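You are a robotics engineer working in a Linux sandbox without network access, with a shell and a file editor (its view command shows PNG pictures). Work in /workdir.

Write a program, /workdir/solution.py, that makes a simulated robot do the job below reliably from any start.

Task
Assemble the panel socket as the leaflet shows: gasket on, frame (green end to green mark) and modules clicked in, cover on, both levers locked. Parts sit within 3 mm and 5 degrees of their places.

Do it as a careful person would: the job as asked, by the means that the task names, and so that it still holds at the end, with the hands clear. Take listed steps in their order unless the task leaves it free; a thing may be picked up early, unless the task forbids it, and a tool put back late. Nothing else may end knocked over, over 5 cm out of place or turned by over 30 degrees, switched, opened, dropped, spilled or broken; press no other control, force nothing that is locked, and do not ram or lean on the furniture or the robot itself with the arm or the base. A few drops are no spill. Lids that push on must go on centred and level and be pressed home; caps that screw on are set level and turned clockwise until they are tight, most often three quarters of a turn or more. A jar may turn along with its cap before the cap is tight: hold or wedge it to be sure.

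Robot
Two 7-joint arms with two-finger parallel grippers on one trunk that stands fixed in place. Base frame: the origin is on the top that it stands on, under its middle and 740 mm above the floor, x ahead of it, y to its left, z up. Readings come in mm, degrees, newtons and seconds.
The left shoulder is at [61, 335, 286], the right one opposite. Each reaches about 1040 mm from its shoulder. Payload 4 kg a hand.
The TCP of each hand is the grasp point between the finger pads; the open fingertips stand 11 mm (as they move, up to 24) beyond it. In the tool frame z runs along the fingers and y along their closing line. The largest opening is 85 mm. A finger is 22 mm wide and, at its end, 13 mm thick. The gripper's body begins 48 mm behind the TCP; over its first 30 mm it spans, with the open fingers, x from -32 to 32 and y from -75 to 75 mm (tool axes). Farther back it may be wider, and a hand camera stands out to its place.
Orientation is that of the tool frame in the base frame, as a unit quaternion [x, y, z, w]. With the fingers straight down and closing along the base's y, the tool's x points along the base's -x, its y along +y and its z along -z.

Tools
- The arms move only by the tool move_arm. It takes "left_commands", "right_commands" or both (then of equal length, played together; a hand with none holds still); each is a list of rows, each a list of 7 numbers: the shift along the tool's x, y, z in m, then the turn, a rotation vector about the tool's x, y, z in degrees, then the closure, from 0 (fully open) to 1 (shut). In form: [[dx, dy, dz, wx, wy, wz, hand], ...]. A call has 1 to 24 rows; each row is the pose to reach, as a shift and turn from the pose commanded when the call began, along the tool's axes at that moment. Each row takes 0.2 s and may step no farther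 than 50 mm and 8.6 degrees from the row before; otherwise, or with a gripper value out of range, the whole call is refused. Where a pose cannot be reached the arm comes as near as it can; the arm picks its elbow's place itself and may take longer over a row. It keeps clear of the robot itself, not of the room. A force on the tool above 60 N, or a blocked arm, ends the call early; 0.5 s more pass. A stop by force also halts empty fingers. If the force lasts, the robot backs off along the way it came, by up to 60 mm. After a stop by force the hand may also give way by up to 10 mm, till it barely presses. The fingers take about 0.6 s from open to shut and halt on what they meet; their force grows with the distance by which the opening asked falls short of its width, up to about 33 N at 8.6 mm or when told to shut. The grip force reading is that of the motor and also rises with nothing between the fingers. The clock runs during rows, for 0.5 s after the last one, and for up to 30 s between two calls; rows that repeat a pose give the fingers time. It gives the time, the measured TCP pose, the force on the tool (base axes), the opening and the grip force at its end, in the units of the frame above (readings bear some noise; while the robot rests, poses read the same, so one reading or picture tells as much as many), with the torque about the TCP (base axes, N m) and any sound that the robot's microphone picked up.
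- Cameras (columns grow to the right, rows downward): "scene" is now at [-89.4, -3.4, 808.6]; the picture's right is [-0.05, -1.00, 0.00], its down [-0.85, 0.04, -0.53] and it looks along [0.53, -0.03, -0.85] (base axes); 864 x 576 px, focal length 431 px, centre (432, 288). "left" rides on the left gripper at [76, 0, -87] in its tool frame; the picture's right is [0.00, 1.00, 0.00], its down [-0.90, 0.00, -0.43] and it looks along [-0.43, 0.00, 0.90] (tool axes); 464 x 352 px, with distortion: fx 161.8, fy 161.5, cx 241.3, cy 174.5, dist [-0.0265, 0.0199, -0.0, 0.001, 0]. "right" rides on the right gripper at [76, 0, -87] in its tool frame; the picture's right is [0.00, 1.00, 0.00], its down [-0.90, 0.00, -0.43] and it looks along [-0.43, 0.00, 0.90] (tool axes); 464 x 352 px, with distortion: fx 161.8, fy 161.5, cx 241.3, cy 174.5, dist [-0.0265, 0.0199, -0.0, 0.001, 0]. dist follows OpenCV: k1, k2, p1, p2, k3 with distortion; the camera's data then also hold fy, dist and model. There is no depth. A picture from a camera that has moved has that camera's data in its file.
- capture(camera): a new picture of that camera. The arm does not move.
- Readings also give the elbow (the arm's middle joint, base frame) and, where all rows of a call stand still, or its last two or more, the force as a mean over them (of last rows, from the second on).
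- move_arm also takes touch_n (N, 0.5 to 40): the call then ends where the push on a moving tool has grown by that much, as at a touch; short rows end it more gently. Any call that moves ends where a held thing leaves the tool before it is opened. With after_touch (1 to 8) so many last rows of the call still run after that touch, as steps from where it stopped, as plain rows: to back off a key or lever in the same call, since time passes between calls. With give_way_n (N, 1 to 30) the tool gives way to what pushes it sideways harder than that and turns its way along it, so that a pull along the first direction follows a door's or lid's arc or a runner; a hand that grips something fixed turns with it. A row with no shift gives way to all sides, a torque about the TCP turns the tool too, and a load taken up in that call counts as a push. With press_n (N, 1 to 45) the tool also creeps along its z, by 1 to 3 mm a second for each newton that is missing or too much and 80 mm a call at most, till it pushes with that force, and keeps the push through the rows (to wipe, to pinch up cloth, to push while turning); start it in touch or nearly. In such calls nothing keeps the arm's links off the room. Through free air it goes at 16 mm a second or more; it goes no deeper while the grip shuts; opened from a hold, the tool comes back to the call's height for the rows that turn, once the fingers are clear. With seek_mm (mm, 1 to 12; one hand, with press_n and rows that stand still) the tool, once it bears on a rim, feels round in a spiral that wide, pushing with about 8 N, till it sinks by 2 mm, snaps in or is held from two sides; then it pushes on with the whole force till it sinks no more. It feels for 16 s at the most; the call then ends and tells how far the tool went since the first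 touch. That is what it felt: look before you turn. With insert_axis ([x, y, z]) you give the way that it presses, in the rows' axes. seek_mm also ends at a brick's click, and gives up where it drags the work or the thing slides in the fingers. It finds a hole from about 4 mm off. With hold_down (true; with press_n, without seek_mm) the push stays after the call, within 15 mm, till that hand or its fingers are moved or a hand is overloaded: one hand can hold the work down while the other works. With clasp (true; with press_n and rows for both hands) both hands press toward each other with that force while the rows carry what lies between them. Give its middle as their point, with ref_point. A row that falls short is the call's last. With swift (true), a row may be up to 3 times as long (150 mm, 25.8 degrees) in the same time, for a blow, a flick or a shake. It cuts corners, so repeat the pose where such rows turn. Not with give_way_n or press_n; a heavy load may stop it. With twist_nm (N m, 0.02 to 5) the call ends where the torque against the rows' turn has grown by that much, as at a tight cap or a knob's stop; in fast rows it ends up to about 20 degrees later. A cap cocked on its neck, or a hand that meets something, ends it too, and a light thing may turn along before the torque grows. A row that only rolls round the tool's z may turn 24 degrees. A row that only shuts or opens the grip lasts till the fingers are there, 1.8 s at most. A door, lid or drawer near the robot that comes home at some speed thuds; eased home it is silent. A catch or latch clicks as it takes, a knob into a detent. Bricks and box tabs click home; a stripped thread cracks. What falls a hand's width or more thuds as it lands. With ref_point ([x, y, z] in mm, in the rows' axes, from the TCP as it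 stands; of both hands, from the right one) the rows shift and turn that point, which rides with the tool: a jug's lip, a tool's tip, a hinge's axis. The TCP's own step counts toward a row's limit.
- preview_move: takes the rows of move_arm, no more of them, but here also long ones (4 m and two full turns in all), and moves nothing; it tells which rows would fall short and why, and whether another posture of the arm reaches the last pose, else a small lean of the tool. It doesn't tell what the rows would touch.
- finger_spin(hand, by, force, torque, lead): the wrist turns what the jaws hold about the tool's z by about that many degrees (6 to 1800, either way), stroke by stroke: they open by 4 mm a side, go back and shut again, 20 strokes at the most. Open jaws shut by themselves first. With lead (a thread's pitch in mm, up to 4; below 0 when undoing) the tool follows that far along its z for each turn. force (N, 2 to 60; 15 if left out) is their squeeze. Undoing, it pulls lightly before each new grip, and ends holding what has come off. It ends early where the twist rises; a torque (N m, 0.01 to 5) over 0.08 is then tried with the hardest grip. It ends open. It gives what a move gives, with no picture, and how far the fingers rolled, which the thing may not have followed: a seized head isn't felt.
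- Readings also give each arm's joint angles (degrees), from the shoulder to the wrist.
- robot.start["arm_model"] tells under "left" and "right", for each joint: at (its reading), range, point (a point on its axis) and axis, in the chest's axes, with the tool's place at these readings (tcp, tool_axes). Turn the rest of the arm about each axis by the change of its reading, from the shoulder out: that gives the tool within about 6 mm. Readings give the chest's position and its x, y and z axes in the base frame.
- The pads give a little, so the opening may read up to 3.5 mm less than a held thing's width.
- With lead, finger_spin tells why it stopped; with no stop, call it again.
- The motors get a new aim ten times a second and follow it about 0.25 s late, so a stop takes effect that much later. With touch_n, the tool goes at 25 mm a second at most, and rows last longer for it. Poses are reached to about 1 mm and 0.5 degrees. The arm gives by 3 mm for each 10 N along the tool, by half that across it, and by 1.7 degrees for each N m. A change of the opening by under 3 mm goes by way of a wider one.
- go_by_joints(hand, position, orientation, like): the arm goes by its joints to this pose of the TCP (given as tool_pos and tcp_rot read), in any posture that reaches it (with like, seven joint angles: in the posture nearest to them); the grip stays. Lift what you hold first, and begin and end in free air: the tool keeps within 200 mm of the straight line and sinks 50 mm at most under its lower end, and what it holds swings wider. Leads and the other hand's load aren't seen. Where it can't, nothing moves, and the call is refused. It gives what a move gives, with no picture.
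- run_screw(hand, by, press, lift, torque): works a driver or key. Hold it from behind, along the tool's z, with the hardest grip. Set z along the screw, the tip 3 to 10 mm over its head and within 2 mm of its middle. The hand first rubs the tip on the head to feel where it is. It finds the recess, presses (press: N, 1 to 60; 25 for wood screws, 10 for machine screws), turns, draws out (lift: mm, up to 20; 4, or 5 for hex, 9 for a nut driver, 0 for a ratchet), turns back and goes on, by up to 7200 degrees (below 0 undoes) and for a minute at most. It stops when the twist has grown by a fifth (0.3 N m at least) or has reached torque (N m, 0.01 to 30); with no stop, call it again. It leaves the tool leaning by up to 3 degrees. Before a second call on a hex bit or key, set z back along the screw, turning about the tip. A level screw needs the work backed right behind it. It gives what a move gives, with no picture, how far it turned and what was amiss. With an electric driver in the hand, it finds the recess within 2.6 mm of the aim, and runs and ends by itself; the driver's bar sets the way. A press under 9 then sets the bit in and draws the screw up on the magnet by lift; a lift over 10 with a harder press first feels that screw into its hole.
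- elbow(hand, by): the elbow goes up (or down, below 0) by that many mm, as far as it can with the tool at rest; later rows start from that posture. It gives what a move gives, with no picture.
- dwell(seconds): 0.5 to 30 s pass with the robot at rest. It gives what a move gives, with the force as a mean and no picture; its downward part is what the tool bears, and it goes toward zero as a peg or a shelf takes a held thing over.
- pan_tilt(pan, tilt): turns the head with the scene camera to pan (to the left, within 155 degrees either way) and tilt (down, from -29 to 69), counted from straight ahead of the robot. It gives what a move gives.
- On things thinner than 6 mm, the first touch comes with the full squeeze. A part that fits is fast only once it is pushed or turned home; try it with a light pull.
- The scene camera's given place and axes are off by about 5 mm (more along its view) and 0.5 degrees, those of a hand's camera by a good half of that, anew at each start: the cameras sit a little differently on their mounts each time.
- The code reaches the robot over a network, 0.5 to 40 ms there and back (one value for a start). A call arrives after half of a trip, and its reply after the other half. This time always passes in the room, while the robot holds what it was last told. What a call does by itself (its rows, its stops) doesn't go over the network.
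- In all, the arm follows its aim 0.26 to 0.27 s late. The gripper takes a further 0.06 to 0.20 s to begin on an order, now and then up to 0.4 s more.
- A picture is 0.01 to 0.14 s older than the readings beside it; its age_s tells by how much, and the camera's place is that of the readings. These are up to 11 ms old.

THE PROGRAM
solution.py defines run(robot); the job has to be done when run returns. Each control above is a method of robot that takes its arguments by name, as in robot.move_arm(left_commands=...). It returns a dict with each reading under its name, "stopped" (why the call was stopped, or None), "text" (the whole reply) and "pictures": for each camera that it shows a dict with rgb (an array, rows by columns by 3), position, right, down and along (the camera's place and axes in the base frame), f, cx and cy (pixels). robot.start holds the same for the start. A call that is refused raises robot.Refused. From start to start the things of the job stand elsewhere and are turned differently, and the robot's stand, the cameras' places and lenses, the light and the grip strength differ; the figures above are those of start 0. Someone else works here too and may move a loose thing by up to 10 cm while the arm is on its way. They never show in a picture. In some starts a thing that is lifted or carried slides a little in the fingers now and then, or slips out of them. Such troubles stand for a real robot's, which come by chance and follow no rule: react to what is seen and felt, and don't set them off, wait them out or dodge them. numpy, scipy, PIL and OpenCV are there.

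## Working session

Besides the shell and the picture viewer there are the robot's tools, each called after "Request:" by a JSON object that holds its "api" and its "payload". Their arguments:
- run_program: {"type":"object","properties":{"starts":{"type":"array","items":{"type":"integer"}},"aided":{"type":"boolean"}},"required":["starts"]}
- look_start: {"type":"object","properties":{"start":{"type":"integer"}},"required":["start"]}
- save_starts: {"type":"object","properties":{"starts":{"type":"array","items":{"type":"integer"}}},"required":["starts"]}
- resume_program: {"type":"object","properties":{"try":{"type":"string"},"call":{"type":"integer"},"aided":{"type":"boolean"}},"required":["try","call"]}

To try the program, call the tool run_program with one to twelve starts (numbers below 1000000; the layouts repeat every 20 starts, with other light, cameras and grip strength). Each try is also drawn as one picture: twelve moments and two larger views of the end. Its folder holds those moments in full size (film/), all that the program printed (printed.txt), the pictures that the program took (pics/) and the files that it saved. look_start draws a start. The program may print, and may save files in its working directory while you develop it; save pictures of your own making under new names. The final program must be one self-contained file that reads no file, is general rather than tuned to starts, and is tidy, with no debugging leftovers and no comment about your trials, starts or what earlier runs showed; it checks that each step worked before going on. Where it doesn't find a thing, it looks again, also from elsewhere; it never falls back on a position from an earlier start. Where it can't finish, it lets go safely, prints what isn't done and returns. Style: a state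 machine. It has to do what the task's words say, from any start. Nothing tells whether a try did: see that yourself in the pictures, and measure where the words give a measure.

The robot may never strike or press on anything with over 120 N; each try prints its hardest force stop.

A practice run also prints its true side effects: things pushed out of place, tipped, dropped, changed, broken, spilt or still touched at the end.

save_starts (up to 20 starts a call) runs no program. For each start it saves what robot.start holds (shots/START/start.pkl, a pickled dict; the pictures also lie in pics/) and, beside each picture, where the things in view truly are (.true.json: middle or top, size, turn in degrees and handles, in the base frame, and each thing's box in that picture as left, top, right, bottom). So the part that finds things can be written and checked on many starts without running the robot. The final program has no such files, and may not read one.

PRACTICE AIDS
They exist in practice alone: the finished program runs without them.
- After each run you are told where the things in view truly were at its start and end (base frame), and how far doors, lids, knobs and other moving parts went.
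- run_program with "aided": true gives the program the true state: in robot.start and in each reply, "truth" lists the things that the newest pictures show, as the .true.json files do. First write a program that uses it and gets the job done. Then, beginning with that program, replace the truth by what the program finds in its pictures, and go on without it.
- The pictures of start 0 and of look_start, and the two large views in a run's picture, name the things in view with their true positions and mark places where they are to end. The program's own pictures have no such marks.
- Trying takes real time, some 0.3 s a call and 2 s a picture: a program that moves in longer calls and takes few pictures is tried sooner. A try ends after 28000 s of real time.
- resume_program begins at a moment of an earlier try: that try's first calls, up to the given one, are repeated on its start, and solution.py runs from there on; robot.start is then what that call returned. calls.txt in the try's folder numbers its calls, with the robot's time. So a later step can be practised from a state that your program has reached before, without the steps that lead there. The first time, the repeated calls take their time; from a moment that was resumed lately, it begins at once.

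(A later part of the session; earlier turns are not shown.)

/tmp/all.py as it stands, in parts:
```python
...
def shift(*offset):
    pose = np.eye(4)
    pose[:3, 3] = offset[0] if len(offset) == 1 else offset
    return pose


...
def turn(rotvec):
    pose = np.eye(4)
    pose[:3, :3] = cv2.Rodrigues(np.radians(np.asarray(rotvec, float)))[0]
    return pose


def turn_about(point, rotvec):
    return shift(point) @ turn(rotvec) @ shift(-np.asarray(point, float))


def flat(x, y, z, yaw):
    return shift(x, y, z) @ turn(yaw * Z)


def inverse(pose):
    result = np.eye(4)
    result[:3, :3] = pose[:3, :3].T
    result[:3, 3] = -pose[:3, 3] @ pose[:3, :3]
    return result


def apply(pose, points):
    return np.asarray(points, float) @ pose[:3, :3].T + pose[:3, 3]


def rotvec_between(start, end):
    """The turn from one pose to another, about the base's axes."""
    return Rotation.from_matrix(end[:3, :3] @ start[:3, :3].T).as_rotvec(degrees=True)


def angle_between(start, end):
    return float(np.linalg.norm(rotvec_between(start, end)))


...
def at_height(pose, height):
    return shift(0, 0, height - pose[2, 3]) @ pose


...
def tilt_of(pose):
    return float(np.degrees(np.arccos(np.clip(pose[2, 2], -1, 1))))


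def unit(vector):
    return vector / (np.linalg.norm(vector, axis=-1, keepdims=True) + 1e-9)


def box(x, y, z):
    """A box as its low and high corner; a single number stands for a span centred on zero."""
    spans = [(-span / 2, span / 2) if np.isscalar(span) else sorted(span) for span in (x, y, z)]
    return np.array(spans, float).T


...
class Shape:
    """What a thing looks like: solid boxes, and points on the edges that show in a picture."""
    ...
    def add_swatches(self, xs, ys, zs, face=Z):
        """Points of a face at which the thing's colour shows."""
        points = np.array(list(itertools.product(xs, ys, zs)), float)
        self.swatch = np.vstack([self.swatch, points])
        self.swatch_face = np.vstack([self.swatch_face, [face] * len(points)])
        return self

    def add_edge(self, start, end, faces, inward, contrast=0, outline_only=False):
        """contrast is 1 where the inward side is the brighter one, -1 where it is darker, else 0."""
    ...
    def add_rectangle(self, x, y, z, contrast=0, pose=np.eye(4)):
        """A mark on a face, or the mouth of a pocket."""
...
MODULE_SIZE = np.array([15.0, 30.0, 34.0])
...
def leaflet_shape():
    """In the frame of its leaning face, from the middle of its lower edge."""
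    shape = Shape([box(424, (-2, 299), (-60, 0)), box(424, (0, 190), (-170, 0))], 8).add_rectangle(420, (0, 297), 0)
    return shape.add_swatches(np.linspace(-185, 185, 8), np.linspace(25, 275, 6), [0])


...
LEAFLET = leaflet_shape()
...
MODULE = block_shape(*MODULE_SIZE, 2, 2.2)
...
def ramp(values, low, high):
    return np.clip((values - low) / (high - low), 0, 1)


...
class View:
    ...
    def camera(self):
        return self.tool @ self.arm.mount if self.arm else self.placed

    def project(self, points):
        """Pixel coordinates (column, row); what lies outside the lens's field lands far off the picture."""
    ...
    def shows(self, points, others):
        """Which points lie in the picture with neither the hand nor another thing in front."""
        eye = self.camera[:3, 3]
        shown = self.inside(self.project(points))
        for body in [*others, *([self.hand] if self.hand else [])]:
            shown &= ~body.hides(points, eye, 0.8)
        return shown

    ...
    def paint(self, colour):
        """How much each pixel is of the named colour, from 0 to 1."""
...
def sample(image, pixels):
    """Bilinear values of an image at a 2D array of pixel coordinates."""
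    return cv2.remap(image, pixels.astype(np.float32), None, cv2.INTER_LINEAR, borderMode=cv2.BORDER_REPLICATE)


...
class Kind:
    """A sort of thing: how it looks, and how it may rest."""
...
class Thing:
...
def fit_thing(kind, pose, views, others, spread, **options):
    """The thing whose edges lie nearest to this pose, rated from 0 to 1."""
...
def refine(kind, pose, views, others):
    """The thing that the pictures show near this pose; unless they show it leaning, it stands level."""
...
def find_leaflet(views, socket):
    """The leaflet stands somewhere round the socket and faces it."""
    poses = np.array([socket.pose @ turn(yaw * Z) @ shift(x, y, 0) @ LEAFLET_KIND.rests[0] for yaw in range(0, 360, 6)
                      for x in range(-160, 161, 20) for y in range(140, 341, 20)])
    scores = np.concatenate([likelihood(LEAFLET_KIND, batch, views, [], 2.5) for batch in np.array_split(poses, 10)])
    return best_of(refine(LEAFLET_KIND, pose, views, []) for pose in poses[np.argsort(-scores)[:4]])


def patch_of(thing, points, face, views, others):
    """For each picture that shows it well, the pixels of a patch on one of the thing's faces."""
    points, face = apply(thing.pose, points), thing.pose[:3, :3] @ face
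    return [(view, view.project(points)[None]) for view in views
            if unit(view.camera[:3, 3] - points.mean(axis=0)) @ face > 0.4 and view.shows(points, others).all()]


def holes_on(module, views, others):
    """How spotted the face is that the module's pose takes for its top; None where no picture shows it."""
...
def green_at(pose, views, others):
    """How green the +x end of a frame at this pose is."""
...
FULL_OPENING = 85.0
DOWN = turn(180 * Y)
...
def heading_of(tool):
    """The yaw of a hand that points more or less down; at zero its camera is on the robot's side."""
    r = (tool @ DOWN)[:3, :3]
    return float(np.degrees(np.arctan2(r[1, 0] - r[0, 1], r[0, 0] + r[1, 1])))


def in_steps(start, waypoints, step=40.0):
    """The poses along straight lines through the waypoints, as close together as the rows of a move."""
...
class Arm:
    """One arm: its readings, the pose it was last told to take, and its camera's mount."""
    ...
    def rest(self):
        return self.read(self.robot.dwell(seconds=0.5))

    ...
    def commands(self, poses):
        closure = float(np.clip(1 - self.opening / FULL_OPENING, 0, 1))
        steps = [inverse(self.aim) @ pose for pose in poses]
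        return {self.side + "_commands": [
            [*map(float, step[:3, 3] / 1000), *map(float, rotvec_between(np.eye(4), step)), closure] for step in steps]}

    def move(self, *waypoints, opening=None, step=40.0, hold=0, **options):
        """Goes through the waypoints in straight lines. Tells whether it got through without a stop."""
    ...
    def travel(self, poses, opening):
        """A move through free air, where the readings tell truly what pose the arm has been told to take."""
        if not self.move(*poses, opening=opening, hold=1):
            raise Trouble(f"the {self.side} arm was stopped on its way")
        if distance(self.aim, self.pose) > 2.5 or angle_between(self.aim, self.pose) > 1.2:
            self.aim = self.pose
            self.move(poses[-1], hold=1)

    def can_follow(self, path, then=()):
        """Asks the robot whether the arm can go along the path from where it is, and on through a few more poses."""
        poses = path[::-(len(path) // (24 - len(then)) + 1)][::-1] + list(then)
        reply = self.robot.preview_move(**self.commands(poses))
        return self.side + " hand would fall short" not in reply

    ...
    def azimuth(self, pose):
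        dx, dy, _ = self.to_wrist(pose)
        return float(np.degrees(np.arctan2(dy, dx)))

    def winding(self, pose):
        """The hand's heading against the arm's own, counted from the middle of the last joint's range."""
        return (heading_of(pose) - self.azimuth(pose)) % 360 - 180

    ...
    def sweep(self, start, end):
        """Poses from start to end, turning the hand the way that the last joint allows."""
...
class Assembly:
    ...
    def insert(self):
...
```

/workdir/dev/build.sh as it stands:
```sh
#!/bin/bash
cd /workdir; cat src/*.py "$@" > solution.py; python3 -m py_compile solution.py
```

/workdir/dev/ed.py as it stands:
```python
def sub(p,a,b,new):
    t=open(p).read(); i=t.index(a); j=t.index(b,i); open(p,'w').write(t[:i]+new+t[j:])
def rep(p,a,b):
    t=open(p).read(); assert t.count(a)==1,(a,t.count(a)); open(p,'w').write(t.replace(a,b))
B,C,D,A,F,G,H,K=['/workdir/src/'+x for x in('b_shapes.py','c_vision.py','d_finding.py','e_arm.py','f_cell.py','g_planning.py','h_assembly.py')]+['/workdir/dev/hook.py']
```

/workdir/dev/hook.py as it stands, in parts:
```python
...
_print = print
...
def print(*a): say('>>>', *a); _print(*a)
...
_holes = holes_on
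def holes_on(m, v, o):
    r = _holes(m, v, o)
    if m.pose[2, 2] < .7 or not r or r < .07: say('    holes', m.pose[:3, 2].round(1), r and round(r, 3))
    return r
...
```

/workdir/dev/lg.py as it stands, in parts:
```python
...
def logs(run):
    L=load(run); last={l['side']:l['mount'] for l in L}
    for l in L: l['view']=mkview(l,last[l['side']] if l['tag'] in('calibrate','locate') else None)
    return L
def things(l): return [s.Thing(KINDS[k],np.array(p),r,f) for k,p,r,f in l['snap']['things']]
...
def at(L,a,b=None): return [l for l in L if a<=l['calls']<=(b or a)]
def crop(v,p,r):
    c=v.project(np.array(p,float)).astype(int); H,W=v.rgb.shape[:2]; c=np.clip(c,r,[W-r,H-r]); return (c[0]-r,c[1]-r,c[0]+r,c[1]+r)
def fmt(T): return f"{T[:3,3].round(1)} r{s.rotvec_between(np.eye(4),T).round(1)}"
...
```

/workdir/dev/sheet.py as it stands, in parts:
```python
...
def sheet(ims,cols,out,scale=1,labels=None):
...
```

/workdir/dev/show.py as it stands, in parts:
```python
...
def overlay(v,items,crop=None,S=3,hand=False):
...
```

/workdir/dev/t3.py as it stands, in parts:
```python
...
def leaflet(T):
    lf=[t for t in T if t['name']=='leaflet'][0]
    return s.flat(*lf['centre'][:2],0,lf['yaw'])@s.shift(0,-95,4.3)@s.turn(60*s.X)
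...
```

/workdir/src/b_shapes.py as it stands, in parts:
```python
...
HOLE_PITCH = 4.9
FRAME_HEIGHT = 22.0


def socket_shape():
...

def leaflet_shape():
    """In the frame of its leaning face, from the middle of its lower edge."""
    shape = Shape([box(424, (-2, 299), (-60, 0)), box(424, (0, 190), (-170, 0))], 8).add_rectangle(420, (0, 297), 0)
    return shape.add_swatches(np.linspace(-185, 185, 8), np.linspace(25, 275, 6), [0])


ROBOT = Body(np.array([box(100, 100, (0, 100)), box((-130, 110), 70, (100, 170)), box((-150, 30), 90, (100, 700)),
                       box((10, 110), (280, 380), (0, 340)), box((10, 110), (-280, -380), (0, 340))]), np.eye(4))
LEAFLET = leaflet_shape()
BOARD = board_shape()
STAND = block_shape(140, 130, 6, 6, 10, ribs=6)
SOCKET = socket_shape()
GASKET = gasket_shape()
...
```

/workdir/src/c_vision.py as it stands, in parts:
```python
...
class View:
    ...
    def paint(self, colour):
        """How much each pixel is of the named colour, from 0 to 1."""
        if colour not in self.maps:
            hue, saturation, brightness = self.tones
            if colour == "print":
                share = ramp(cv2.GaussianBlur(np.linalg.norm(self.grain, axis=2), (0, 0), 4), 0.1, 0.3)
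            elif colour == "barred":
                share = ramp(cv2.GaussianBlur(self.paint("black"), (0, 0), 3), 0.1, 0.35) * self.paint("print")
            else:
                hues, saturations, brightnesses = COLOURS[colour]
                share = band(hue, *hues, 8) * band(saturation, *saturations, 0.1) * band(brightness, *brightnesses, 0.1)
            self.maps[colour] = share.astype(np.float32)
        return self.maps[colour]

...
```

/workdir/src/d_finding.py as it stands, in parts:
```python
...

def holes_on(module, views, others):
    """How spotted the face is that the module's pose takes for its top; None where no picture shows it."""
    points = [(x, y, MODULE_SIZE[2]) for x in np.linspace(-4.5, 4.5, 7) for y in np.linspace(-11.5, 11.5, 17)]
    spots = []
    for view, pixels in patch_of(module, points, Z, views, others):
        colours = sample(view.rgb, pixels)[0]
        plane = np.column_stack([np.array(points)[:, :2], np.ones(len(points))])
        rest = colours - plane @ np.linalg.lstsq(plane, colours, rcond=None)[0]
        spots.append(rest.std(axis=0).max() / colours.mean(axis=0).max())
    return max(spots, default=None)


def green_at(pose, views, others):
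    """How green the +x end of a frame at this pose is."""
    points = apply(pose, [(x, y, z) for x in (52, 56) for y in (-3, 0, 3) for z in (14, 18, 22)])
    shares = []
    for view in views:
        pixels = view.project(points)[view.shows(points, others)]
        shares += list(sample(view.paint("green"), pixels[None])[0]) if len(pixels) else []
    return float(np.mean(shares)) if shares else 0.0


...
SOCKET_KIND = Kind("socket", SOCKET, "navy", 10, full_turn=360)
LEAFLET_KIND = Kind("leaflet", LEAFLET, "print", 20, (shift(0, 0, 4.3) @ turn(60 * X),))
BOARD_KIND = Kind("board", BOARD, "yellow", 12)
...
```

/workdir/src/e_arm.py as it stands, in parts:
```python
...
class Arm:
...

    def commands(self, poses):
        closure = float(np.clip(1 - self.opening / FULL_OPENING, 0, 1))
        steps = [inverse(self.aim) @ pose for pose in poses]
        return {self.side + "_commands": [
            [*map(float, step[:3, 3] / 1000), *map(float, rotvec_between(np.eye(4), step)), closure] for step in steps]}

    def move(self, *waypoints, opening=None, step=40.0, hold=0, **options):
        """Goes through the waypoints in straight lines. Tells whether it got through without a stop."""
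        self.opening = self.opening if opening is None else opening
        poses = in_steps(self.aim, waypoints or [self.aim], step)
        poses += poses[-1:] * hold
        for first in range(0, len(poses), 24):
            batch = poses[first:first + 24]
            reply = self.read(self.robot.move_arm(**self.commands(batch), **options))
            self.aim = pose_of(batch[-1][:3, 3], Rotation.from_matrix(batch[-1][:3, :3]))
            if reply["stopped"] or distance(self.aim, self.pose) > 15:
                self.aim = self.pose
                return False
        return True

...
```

```bash
cd /workdir; python3 - <<'E'
import sys; sys.path.insert(0,'dev')
from ed import *
sub(A,"    def commands(self, poses):","    def move(self",'''    def commands(self, poses):
        """The rows for these poses. Their rotation vectors go on past half a turn instead of flipping."""
        closure = float(np.clip(1 - self.opening / FULL_OPENING, 0, 1))
        rows, last = [], np.zeros(3)
        for pose in poses:
            step = inverse(self.aim) @ pose
            rotvec = rotvec_between(np.eye(4), step)
            last = min((rotvec + whole * unit(rotvec) for whole in (0, -360, 360)),
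                       key=lambda way: np.linalg.norm(way - last))
            rows.append([*map(float, step[:3, 3] / 1000), *map(float, last), closure])
        return {self.side + "_commands": rows}

''')
E
cat > dev/j1.py <<'E'

def run(robot):
    arm = Arm(robot, 'right')
    def show(tag):
        r = arm.rest()
        _print(tag, arm.pose[:3,3], r['right_joint angles'], 'head', round(heading_of(arm.pose)), 'az', round(arm.azimuth(arm.pose)), 'wind', round(arm.winding(arm.pose)), 'tilt', round(180-tilt_of(arm.pose)))
    arm.move(at_height(arm.aim, 250))
    for h, p, lean in ((90, (530, -35), 0), (270, (565, -388), 0), (30, (565, -388), 0), (330, (565, -388), 30), (30, (565, -388), -30), (355, (530, -35), 20), (30, (565, -388), -20), (20, (400, 100), 20), (0, (500, -600), 0)):
            path = arm.sweep(arm.aim, flat(*p, 330, h) @ turn(lean * Y) @ DOWN)
            ok = arm.can_follow(path)
            if ok: arm.travel(in_steps(arm.aim, path), 85)
            else: _print(robot.preview_move(**arm.commands(path[::-(len(path) // 24 + 1)][::-1]))['text'][:200])
            show(f'{h} {p} {ok}')
E
bash dev/build.sh dev/hook.py dev/j1.py
```

```text
(no output)
```

Request:
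{"api": "resume_program", "payload": {"try": "021_start14", "call": 160}}

```text
start 14: the program ran to its end; ended at 296 s after 36 calls; force stops 0; side effects: none; picture: runs/024_start14/film.png
truly, at the start (base frame, mm): gasket middle [376.0, 149.0, 17.0], turned 139.0 degrees; socket cover middle [249.0, 78.0, 33.0], turned -82.0 degrees; module frame middle [433.0, -51.0, 18.0], turned -66.0 degrees; orange power module middle [358.0, -123.0, 17.0], turned -144.0 degrees; white signal module middle [496.0, -190.0, 17.0], turned 140.0 degrees; blue air module middle [519.0, -238.0, 17.0], turned -172.0 degrees; white signal module middle [522.0, -139.0, 17.0], turned 104.0 degrees; purple data module middle [603.0, -108.0, 17.0], turned -80.0 degrees; yellow brake module middle [578.0, -159.0, 17.0], turned -143.0 degrees; leaflet middle [219.0, -209.0, 133.0], turned 130.0 degrees; right locking lever middle [478.0, 16.0, 52.0], turned to 45.0 degrees (shut 0.0, open 45.0); ribbed parts board middle [320.0, 85.0, 7.0], turned 139.0 degrees; left locking lever middle [582.0, -87.0, 52.0], turned to 45.0 degrees (shut 0.0, open 45.0); module stand middle [675.0, -223.0, 6.0], turned 135.0 degrees
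truly, at the end (base frame, mm): gasket middle [530.0, -35.0, 65.0], turned 135.0 degrees; socket cover middle [249.0, 78.0, 33.0], turned -82.0 degrees; module frame middle [563.0, -390.0, 11.0], turned -111.0 degrees; orange power module middle [358.0, -123.0, 17.0], turned -144.0 degrees; white signal module middle [496.0, -190.0, 17.0], turned 140.0 degrees; blue air module middle [519.0, -238.0, 17.0], turned -172.0 degrees; white signal module middle [522.0, -139.0, 17.0], turned 104.0 degrees; purple data module middle [603.0, -108.0, 17.0], turned -80.0 degrees; yellow brake module middle [578.0, -159.0, 17.0], turned -143.0 degrees; bench bin middle [608.0, -764.0, 43.0], turned 135.0 degrees; connector hood middle [638.0, -725.0, 28.0], turned 130.0 degrees; connector hood middle [565.0, -790.0, 28.0], turned 140.0 degrees
truly, parts that move: right locking lever turns from 0 (shut) to 45 (open) degrees: 45 at the start, 45 to 45 on the way, 45 at the end; left locking lever turns from 0 (shut) to 45 (open) degrees: 45 at the start, 45 to 45 on the way, 45 at the end
90 (530, -35) True [529.9 -36.2 330.6] [26.1, 35.4, -12.9, 53.5, 7.5, 91.7, -126.4] head 90 az 32 wind -122 tilt 0
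270 (565, -388) True [ 564.5 -388.   329.6] [-32.5, 36.1, -53.3, 65.0, 28.6, 91.4, 76.2] head -90 az -6 wind 96 tilt 0
30 (565, -388) True [ 564.6 -388.5  330. ] [-6.0, 27.6, 1.3, 66.0, -0.6, 86.6, -142.8] head 30 az -7 wind -143 tilt 0
right hand would fall short: row 21, 22 (row 21: joint 6 at its end (1 is at the shoulder); short by 2.0 mm and 4.0 degrees; no clear posture reaches the last pose from here; it does with the tool tur
330 (565, -388) False [ 564.6 -388.5  330.1] [-6.0, 27.6, 1.3, 66.0, -0.6, 86.6, -142.8] head 30 az -7 wind -143 tilt 0
30 (565, -388) True [ 564.9 -388.4  329.8] [-22.7, 13.4, -3.4, 94.5, -26.1, 54.9, -118.7] head 30 az -20 wind -130 tilt 29
355 (530, -35) True [505.2 -48.9 328.4] [12.3, 54.3, -60.3, 34.6, 30.4, 117.6, 126.1] head -5 az 26 wind 149 tilt 20
30 (565, -388) True [ 564.9 -387.7  330.9] [-7.9, 16.7, 9.6, 85.7, -18.7, 65.2, -127.0] head 30 az -15 wind -135 tilt 20
right hand would fall short: row 17 (row 17: joint 6 at its end (1 is at the shoulder); short by 20.0 mm and 88.0 degrees; another posture of the arm reaches the last pose)
20 (400, 100) False [ 564.9 -387.8  330.9] [-7.9, 16.7, 9.6, 85.7, -18.7, 65.2, -127.0] head 30 az -15 wind -135 tilt 20
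0 (500, -600) True [ 501.4 -600.7  330.7] [-19.9, 29.5, 21.2, 64.0, -9.8, 88.4, -141.0] head 0 az -31 wind -149 tilt 0
```

```bash
cd /workdir; cat > dev/u10.py <<'E'
from lg import *
ims=[]
for st in (14,19,3):
    L=logs(f'021_start{st}'); P=leaflet(TR.things(st))
    V=[l['view'] for l in L if l['tag'] in('locate','survey','calibrate')]
    g=np.stack(np.meshgrid(np.arange(-225,225,1.),np.arange(310,-15,-1.)),-1); G=s.apply(P,np.dstack([g,np.zeros(g.shape[:2])]))
    def q(v):
        d=v.camera[:3,3]-s.apply(P,(0,150,0)); return (s.unit(d)@P[:3,2])/np.linalg.norm(d)*v.focal[0]*v.shows(G[::20,::20].reshape(-1,3),[]).mean()**2
    V.sort(key=lambda v:-q(v))
    for v in V[:2]: ims.append(s.sample(v.rgb,v.project(G)).astype(np.uint8))
    print(st,[ (l['tag'],round(q(l['view']),2)) for l in L if l['tag'] in('locate','survey','calibrate')])
sheet(ims,2,'dev/v.png',1)
E
python3 dev/u10.py; cat dev/sheet.py
```

```text
14 [('locate', np.float64(0.14)), ('locate', np.float64(0.1)), ('locate', np.float64(0.12)), ('calibrate', np.float64(0.0)), ('calibrate', np.float64(0.0)), ('calibrate', np.float64(0.0)), ('calibrate', np.float64(0.0)), ('calibrate', np.float64(0.0)), ('calibrate', np.float64(0.0)), ('calibrate', np.float64(0.0)), ('calibrate', np.float64(0.0)), ('survey', np.float64(0.01)), ('survey', np.float64(0.0)), ('survey', np.float64(0.12)), ('survey', np.float64(0.01)), ('survey', np.float64(0.06)), ('survey', np.float64(0.01))]
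19 [('locate', np.float64(0.2)), ('locate', np.float64(0.03)), ('locate', np.float64(0.07)), ('locate', np.float64(0.2)), ('locate', np.float64(0.03)), ('locate', np.float64(0.07)), ('locate', np.float64(0.2)), ('locate', np.float64(0.03)), ('locate', np.float64(0.07)), ('calibrate', np.float64(0.0)), ('calibrate', np.float64(0.0)), ('calibrate', np.float64(0.0)), ('calibrate', np.float64(0.0)), ('calibrate', np.float64(0.0)), ('calibrate', np.float64(0.0)), ('calibrate', np.float64(0.0)), ('calibrate', np.float64(0.0)), ('calibrate', np.float64(0.0)), ('calibrate', np.float64(0.0)), ('calibrate', np.float64(0.0)), ('calibrate', np.float64(0.0)), ('calibrate', np.float64(0.0)), ('calibrate', np.float64(0.0)), ('calibrate', np.float64(0.0)), ('calibrate', np.float64(0.0)), ('survey', np.float64(0.03)), ('survey', np.float64(0.0)), ('survey', np.float64(0.09)), ('survey', np.float64(0.01)), ('survey', np.float64(0.0)), ('survey', np.float64(0.0))]
3 [('locate', np.float64(0.15)), ('locate', np.float64(0.06)), ('locate', np.float64(0.09)), ('calibrate', np.float64(0.0)), ('calibrate', np.float64(0.0)), ('calibrate', np.float64(0.01)), ('calibrate', np.float64(0.0)), ('calibrate', np.float64(0.0)), ('calibrate', np.float64(0.0)), ('calibrate', np.float64(0.0)), ('calibrate', np.float64(0.0)), ('survey', np.float64(0.04)), ('survey', np.float64(0.0)), ('survey', np.float64(0.15)), ('survey', np.float64(0.01)), ('survey', np.float64(0.02)), ('survey', np.float64(0.0))]
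import sys,pickle,cv2,numpy as np
def sheet(ims,cols,out,scale=1,labels=None):
    ims=[cv2.resize(np.ascontiguousarray(i),None,fx=scale,fy=scale,interpolation=cv2.INTER_CUBIC) for i in ims]
    H=max(i.shape[0] for i in ims);W=max(i.shape[1] for i in ims)
    rows=(len(ims)+cols-1)//cols
    S=np.zeros((rows*H,cols*W,3),np.uint8)
    for k,i in enumerate(ims):
        if i.ndim==2: i=np.dstack([i]*3)
        i=np.clip(i,0,255).astype(np.uint8).copy()
        if labels: cv2.putText(i,str(labels[k]),(3,14),0,0.5,(255,0,255),1)
        S[k//cols*H:k//cols*H+i.shape[0],k%cols*W:k%cols*W+i.shape[1]]=i
    cv2.imwrite(out,S[:,:,::-1])
```

View /workdir/dev/v.png

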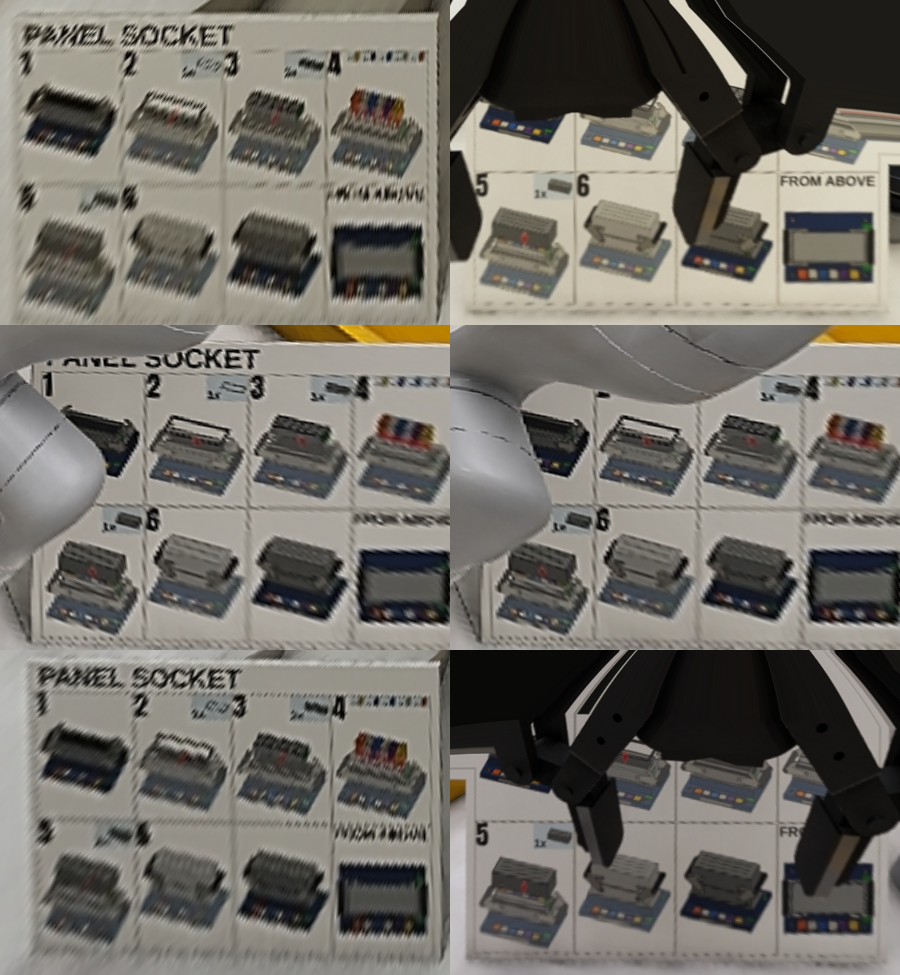

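```bash
cd /workdir; python3 - <<'E'
import sys; sys.path.insert(0,'dev')
from ed import *
sub(B,"def leaflet_shape():","ROBOT = ",'''def leaflet_shape():
    """In the frame of its leaning face, from the middle of its lower edge. It has eight pictures in a ruled grid."""
    shape = Shape([box(424, (-2, 299), (-60, 0)), box(424, (0, 190), (-170, 0))], 8).add_rectangle(420, (0, 297), 0)
    for x in LEAFLET_COLUMN * np.arange(-1, 2):
        shape.add_edge((x, 6, 0), (x, 268, 0), [Z, Z], X)
    for y in (137.5, 268.5):
        shape.add_edge((-201, y, 0), (201, y, 0), [Z, Z], Y)
    return shape.add_swatches(np.add.outer(LEAFLET_COLUMN * np.arange(-1.5, 2), (-22, 0, 22)).ravel(),
                              (40, 70, 170, 200), [0])


''')
rep(B,"FRAME_HEIGHT = 22.0\n","FRAME_HEIGHT = 22.0\nLEAFLET_COLUMN = 100.5\n")
rep(D,'''Kind("leaflet", LEAFLET, "print", 20, (shift(0, 0, 4.3) @ turn(60 * X),))''','''Kind("leaflet", LEAFLET, "ink", 20, (shift(0, 0, 4.3) @ turn(60 * X),), repeat=(LEAFLET_COLUMN, 0, 0))''')
rep(C,'''            elif colour == "barred":''','''            elif colour == "ink":
                share = ramp(-cv2.GaussianBlur(brightness, (0, 0), 1.5), -0.85, -0.65) * self.paint("print")
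            elif colour == "barred":''')
E
cat > dev/u11.py <<'E'
from lg import *
for st in map(int,sys.argv[1].split(',')):
    L=logs(f'021_start{st}'); P=leaflet(TR.things(st))
    V=[l['view'] for l in L if l['tag'] in('locate',)][-3:]; W=[l['view'] for l in L if l['tag'] in('survey',)]
    so=things([l for l in L if l['tag']=='survey'][0])[0]
    def e(t): D=s.inverse(P)@t.pose; return f'{t.rating:.2f} {D[:3,3].round()} {s.angle_between(P,t.pose):.0f}'
    t0=time.time(); a=s.find_leaflet(V,so); t1=time.time()
    b=s.refine(s.LEAFLET_KIND,a.pose,V+W,[])
    f=lambda vs:[round(s.fit_thing(s.LEAFLET_KIND,P@s.shift(k*100.5,0,0),vs,[],s.LEVEL).rating,2) for k in(-1,0,1)]
    print(st,f'{t1-t0:.0f}s',e(a),'|',e(b),f(V),f(V+W),flush=True)
E
python3 dev/u11.py 0,2,3,4,8,9 & python3 dev/u11.py 10,13,14,15,18,19; wait
```

```text
10 2s 0.60 [ 1.  2. -4.] 1 | 0.54 [ 0.  2. -3.] 1 [0.42, 0.64, 0.33] [0.4, 0.63, 0.39]
0 3s 0.63 [ 0. -1.  2.] 0 | 0.62 [ 1. -1.  2.] 0 [0.42, 0.63, 0.37] [0.42, 0.63, 0.36]
2 2s 0.47 [-7.  5. -8.] 1 | 0.34 [-1.  2. -3.] 1 [0.11, 0.22, 0.1] [0.17, 0.44, 0.22]
13 3s 0.58 [ 2.  3. -5.] 0 | 0.50 [ 1.  1. -2.] 1 [0.49, 0.5, 0.17] [0.34, 0.49, 0.16]
3 2s 0.61 [ 2.  1. -1.] 1 | 0.62 [-1. -0.  1.] 1 [0.39, 0.56, 0.41] [0.32, 0.58, 0.4]
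14 2s 0.58 [ 1.  0. -0.] 0 | 0.41 [-4.  2. -3.] 2 [0.44, 0.58, 0.38] [0.46, 0.61, 0.37]
4 2s 0.57 [-6.  2. -4.] 0 | 0.50 [-0. -0.  1.] 0 [0.41, 0.68, 0.44] [0.36, 0.53, 0.35]
15 2s 0.56 [ 4.  1. -2.] 0 | 0.56 [ 3.  1. -2.] 1 [0.43, 0.57, 0.38] [0.41, 0.59, 0.38]
8 2s 0.65 [ 3.  1. -2.] 0 | 0.58 [ 3.  1. -2.] 0 [0.32, 0.43, 0.19] [0.36, 0.6, 0.22]
18 2s 0.69 [-1. -2.  3.] 0 | 0.55 [ 0. -1.  2.] 0 [0.38, 0.66, 0.39] [0.35, 0.59, 0.41]
9 2s 0.60 [-3.  1. -2.] 0 | 0.64 [-1.  1. -1.] 0 [0.39, 0.59, 0.39] [0.38, 0.64, 0.41]
19 2s 0.37 [-101.    0.   -1.] 2 | 0.50 [-3. -1.  1.] 1 [0.4, 0.4, 0.28] [0.4, 0.5, 0.17]
```

```bash
cd /workdir; cat > dev/u12.py <<'E'
from lg import *
ims=[]
for run,a,b,p in (('021_start14',292,350,(610,-361,18)),('021_start2',100,160,(427,92,49))):
    L=logs(run); LL=at(L,a,b); LL.sort(key=lambda l:np.linalg.norm(l['view'].camera[:3,3]-p)+1000*(not l['view'].shows(np.array([p],float),[])[0]))
    for l in LL[:3]:
        v=l['view']; x0,y0,x1,y1=crop(v,p,75); ims.append(v.rgb[y0:y1,x0:x1]); print(run,l['calls'],l['tag'],v.camera[:3,3].round())
    print([t for t in LL[0]['truth'] if np.linalg.norm(np.array(t['centre'])-p)<15])
sheet(ims,3,'dev/v.png',2.5)
E
python3 dev/u12.py; grep -v '^$' runs/021_start2/printed.txt | sed -n 8,20p | cut -c1-200
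```

```text
021_start14 299 look [ 614. -388.  175.]
021_start14 303 look [ 540. -430.  174.]
021_start14 342 search [ 728. -229.  185.]
[{'name': 'module frame', 'centre': [610.0, -361.0, 18.0], 'size': [112.0, 37.0, 22.0], 'yaw': -73.0, 'tilt': 90, 'foot_top_z': [0.0, 37.0]}]
021_start2 100 look [368.  61. 166.]
021_start2 104 look [431. -14. 164.]
021_start2 108 look [476.  84. 293.]
[{'name': 'gasket', 'centre': [427.0, 92.0, 49.0], 'size': [124.0, 52.0, 5.0], 'yaw': 143.0, 'tilt': 54, 'foot_top_z': [3.0, 94.0]}]
[74 95s] survey soc0.41[0 0] lea0.40[-82 409] boa0.50[271  91] sta0.82[-235   31] fra0.80[ 190 -106] cov0.84[330 156] gas0.91[283  -2] ora0.81[-158 -110] yel0.82[-280 -105] blu0.57[-161  128] pur0.58[
[74 95s] CHOOSE gasket cpu71
[82 131s]   look gasket 0.87 [283.  -3.  17.] tilt0 err[-0.2  0.3 -0.5] tilt0 2
[84 138s]   plan right INSERT cost0.9 g0.6 p0.0 w52.0 open68.0 d7.0 lean0 slide[0. 0. 0.]
[86 139s]     fit grasp 0.87 [ 0.1  0.1 -0. ] r[0. 0. 0.]
[91 147s]     in hand [ 0.  -0.   0.8] r[-0.  -0.4 -0.1] w51.8 sup0.87/0.87 err[ 0.1  0.4 -0.4] tilt0
[93 150s]     move_arm  the held thing left the tool; the commanded pose is now the 
insert: the right arm was stopped on its way
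[96 153s]    recover -> CHOOSE 
[96 153s] CHOOSE gasket cpu76
look: the gasket is no longer where it was
[110 173s]    recover -> CHOOSE 
[110 173s] CHOOSE gasket cpu82
```

View /workdir/dev/v.png

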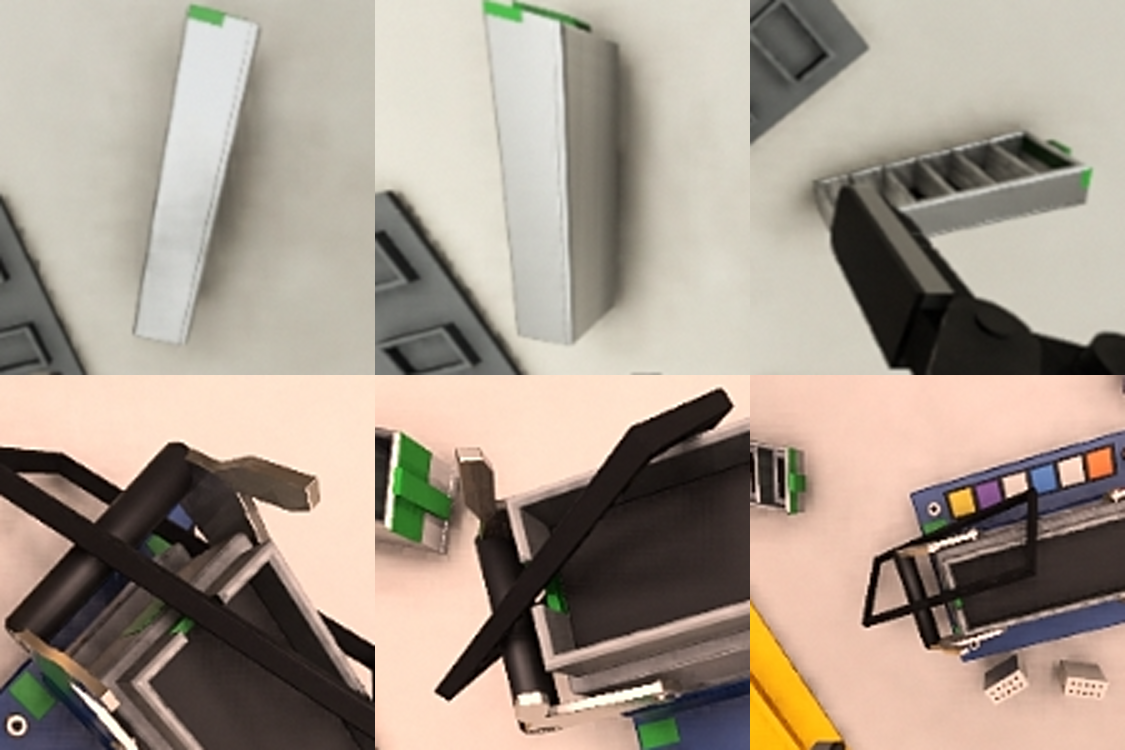

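```bash
cd /workdir; grep -v '^$' runs/021_start3/printed.txt | grep -n -E 'holes|look white' | cut -c1-160 | head -12; cat > dev/u13.py <<'E'
from lg import *
L=logs('021_start3'); ims=[]
LL=at(L,240,275)
print([(l['calls'],l['tag']) for l in LL])
l=[l for l in LL if l['tag']=='look'][-1]; T=things(l); m=T[l['snap']['part']]; O=[t.body for t in T if t is not m]
V=[l['view'] for l in LL if l['tag']=='look']
print(fmt(m.pose),[t for t in l['truth'] if 'white' in t['name'] and t['tilt']])
for v in V: ims.append(overlay(v,[(s.MODULE,m.pose)],crop(v,m.middle,36),4))
sheet(ims,4,'dev/v.png',1)
E
python3 dev/u13.py
```

```text
45:[196 283s]   look white module 0.74 [-15. -96.  17.] tilt0 err[ 0.5 -0.4  0. ] tilt0 2
67:[260 371s]     holes [ 0.5 -0.9  0. ] None
68:[264 381s]     holes [ 0.5 -0.9  0. ] 0.121
69:[264 381s]     holes [0.9 0.5 0. ] None
70:[271 395s]     holes [0.9 0.5 0. ] 0.153
71:[271 395s]     holes [-0.9 -0.5 -0. ] None
72:[279 410s]     holes [-0.9 -0.5 -0. ] 0.122
73:[279 410s]     holes [-0.5  0.9 -0. ] None
74:[287 425s]     holes [-0.5  0.9 -0. ] 0.151
75:[287 425s]   look white module 0.83 [-101.  -49.    7.] tilt90 err[ 0.2 -0.4  0.5] tilt90 6
[(241, 'insert'), (256, 'look'), (260, 'look'), (264, 'look'), (271, 'look')]
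[574.  -16.8   7.5] r[-89.1  54.   89. ] [{'name': 'white signal module', 'centre': [566.0, -1.0, 7.0], 'size': [15.0, 30.0, 34.0], 'yaw': 118.0, 'tilt': 90, 'foot_top_z': [0.0, 15.0]}]
```

View /workdir/dev/v.png

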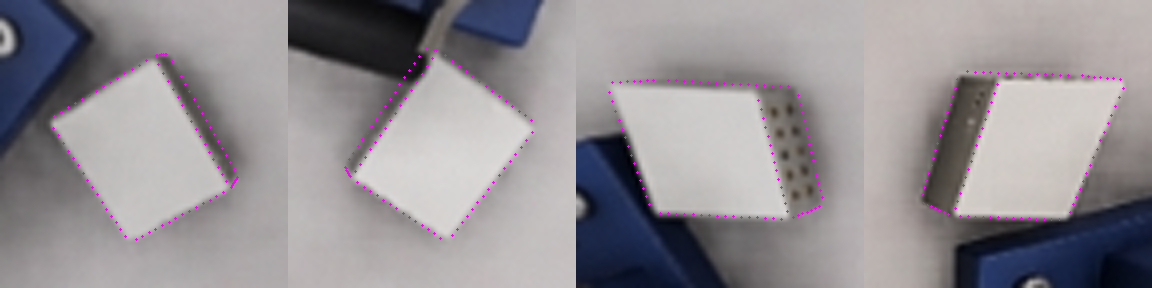

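```bash
cd /workdir; python3 - <<'E'
import sys; sys.path.insert(0,'dev')
from ed import *
sub(D,"def holes_on(","def green_at(",'''def holes_on(module, views, others):
    """How spotted the face is that the module's pose takes for its top; None where no picture shows it."""
    xs, ys = np.linspace(-3.6, 3.6, 5), np.linspace(-11.5, 11.5, 24)
    trend = np.vander(ys, 3)
    spots = []
    for view, pixels in patch_of(module, [(x, y, MODULE_SIZE[2]) for y in ys for x in xs], Z, views, others):
        lines = sample(view.rgb, pixels).reshape(len(ys), -1)
        rest = lines - trend @ np.linalg.lstsq(trend, lines, rcond=None)[0]
        spots.append(rest.reshape(-1, 3).std(axis=0).max() / lines.reshape(-1, 3).mean(axis=0).max())
    return max(spots, default=None)


''')
E
cat > dev/u13.py <<'E'
from lg import *
import glob,collections
up=collections.defaultdict(list)
for run in sys.argv[1].split(','):
    L=logs(run); i=0
    while i<len(L):
        if L[i]['tag']!='look': i+=1; continue
        j=i
        while j<len(L) and L[j]['tag']=='look' and L[j]['snap']['part']==L[i]['snap']['part']: j+=1
        V=[l['view'] for l in L[i:j]]; i=j
        if j==len(L) or L[j]['tag']!='grasp': continue
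        T=things(L[j]); m=T[L[j]['snap']['part']]
        if not m.kind.is_module: continue
        O=[t.body for t in T if t is not m]
        ways=[m.pose@s.turn_about(s.MODULE.middle,q*s.X) for q in range(0,360,90)]
        r=[s.holes_on(s.Thing(m.kind,w),V,O) for w in ways]
        if m.pose[2,2]>.7: up[m.kind.colour].append(round(r[0] or -1,3)); up['side']+= [round(x,3) for x in r[1:] if x]
        else: print(run,m.kind.name,[(w[:3,2].round(1),x and round(x,3)) for w,x in zip(ways,r)])
for k,v in up.items(): print(k,np.sort(v).tolist())
E
python3 dev/u13.py 021_start3,021_start15,021_start0,021_start4,021_start8,021_start10,021_start13,021_start18,020_start1
```

```text
021_start15 blue module [(array([-0.1,  1. , -0. ]), np.float64(0.21)), (array([1. , 0.1, 0. ]), np.float64(0.023)), (array([ 0.1, -1. ,  0. ]), None), (array([-1. , -0.1, -0. ]), np.float64(0.025))]
021_start15 blue module [(array([-0.8,  0.6,  0. ]), np.float64(0.246)), (array([0.6, 0.8, 0. ]), np.float64(0.025)), (array([ 0.8, -0.6, -0. ]), np.float64(0.019)), (array([-0.6, -0.8, -0. ]), np.float64(0.02))]
orange [0.229, 0.23, 0.236, 0.242, 0.254, 0.266, 0.269, 0.278, 0.279]
side []
white [0.083, 0.091, 0.094, 0.104, 0.106, 0.111, 0.115, 0.116, 0.117, 0.118, 0.127, 0.132, 0.134, 0.135, 0.149, 0.159, 0.171, 0.187]
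blue [0.209, 0.21, 0.213, 0.214, 0.214, 0.219, 0.223, 0.23, 0.245, 0.256]
purple [0.214, 0.248, 0.257, 0.274, 0.299, 0.301, 0.301, 0.324]
yellow [0.074, 0.104, 0.106, 0.108, 0.113, 0.125, 0.141, 0.143]
```

```bash
cd /workdir; cat > dev/u14.py <<'E'
from lg import *
L=logs('021_start3'); LL=at(L,256,287)
l=[l for l in L if l['calls']>287][0]; T=things(l); m=[t for t in T if t.kind.colour=='white' and abs(t.pose[2,2])<.5][0]; O=[t.body for t in T if t is not m]
V=[l['view'] for l in LL]
for q in range(0,360,90):
    w=m.pose@s.turn_about(s.MODULE.middle,q*s.X); print(w[:3,2].round(1),[round(float(s.holes_on(s.Thing(m.kind,w),[v],O) or -1),3) for v in V])
E
python3 dev/u14.py
cat > dev/u15.py <<'E'
from lg import *
L=logs('021_start9'); LL=[l for l in L if l['tag']=='calibrate']; S=things([l for l in L if l['tag']=='survey'][0])[0].pose
g=np.stack(np.meshgrid(np.arange(-95,95,.4),np.arange(75,-75,-.4)),-1); G=s.apply(S,np.dstack([g,np.full(g.shape[:2],11)]))
ims=[]
for l in LL[:4]:
    v=l['view']; im=s.sample(v.rgb,v.project(G)); im[::25,::25]=255; ims.append(im); print(s.apply(s.inverse(S),v.camera[:3,3]))
sheet(ims,2,'dev/v.png',1)
E
python3 dev/u15.py;  grep -v '^$' runs/021_start9/printed.txt | sed -n 14,30p | cut -c1-160
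```

```text
[ 52.3 -24.1 200.4]
[-26.6 -43.6 201. ]
[-26.7  46.2 200.4]
[ 54.1  25.5 200.7]
[105 158s]     in hand [-0.   0.  -0.2] r[ 0.   0.1 -0. ] w52.1 sup0.85/0.85 err[-0.2 -0.  -0.7] tilt0
[108 163s]     down to 4.6 [-0.4  1.6  1.1] [-0.   0.6]
[109 165s]     down to 3.2 [-2.2  2.4  1.9] [-0.1  0.5]
[120 175s]     fit check 0.81 [ 0.2  0.1 -0.3] r[-0.5  0.   0.3]
[120 175s]    check -> CHOOSE err[-0.2  0.2 -0.5] tilt0
[120 175s] CHOOSE frame cpu89
[128 182s]   look frame 0.75 [-58. -84.  11.] tilt0 err[ 1.2 -1.2 -0. ] tilt0 2
[130 192s]   plan right INSERT cost2.1 g1.0 p1.0 w36.6 open47.6 d8.0 lean0 slide[0. 0. 0.]
[132 194s]     fit grasp 0.74 [-0.8  0.   0. ] r[0.  0.  0.2]
[133 196s]     move_arm  the force on the tool changed by as much as was asked; the c
grasp: the fingers met something beside the part
[135 199s]    recover -> CHOOSE 
[135 199s] CHOOSE frame cpu99
[143 207s]   look frame 0.60 [-58. -88.  11.] tilt0 err[3.9 1.2 0. ] tilt0 2
[145 218s]   plan right INSERT cost1.5 g1.0 p0.4 w36.6 open52.6 d8.0 lean0 slide[0. 0. 0.]
[147 219s]     fit grasp 0.66 [-0.3  0.8  0. ] r[ 0.  -0.   0.2]
[148 221s]     move_arm  the force on the tool changed by as much as was asked; the cTraceback (most recent call last):
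  File "/workdir/dev/u14.py", line 3, in <module>
    l=[l for l in L if l['calls']>287][0]; T=things(l); m=[t for t in T if t.kind.colour=='white' and abs(t.pose[2,2])<.5][0]; O=[t.body for t in T if t is not m]
      ~~~~~~~~~~~~~~~~~~~~~~~~~~~~~~~~^^^
IndexError: list index out of range
```

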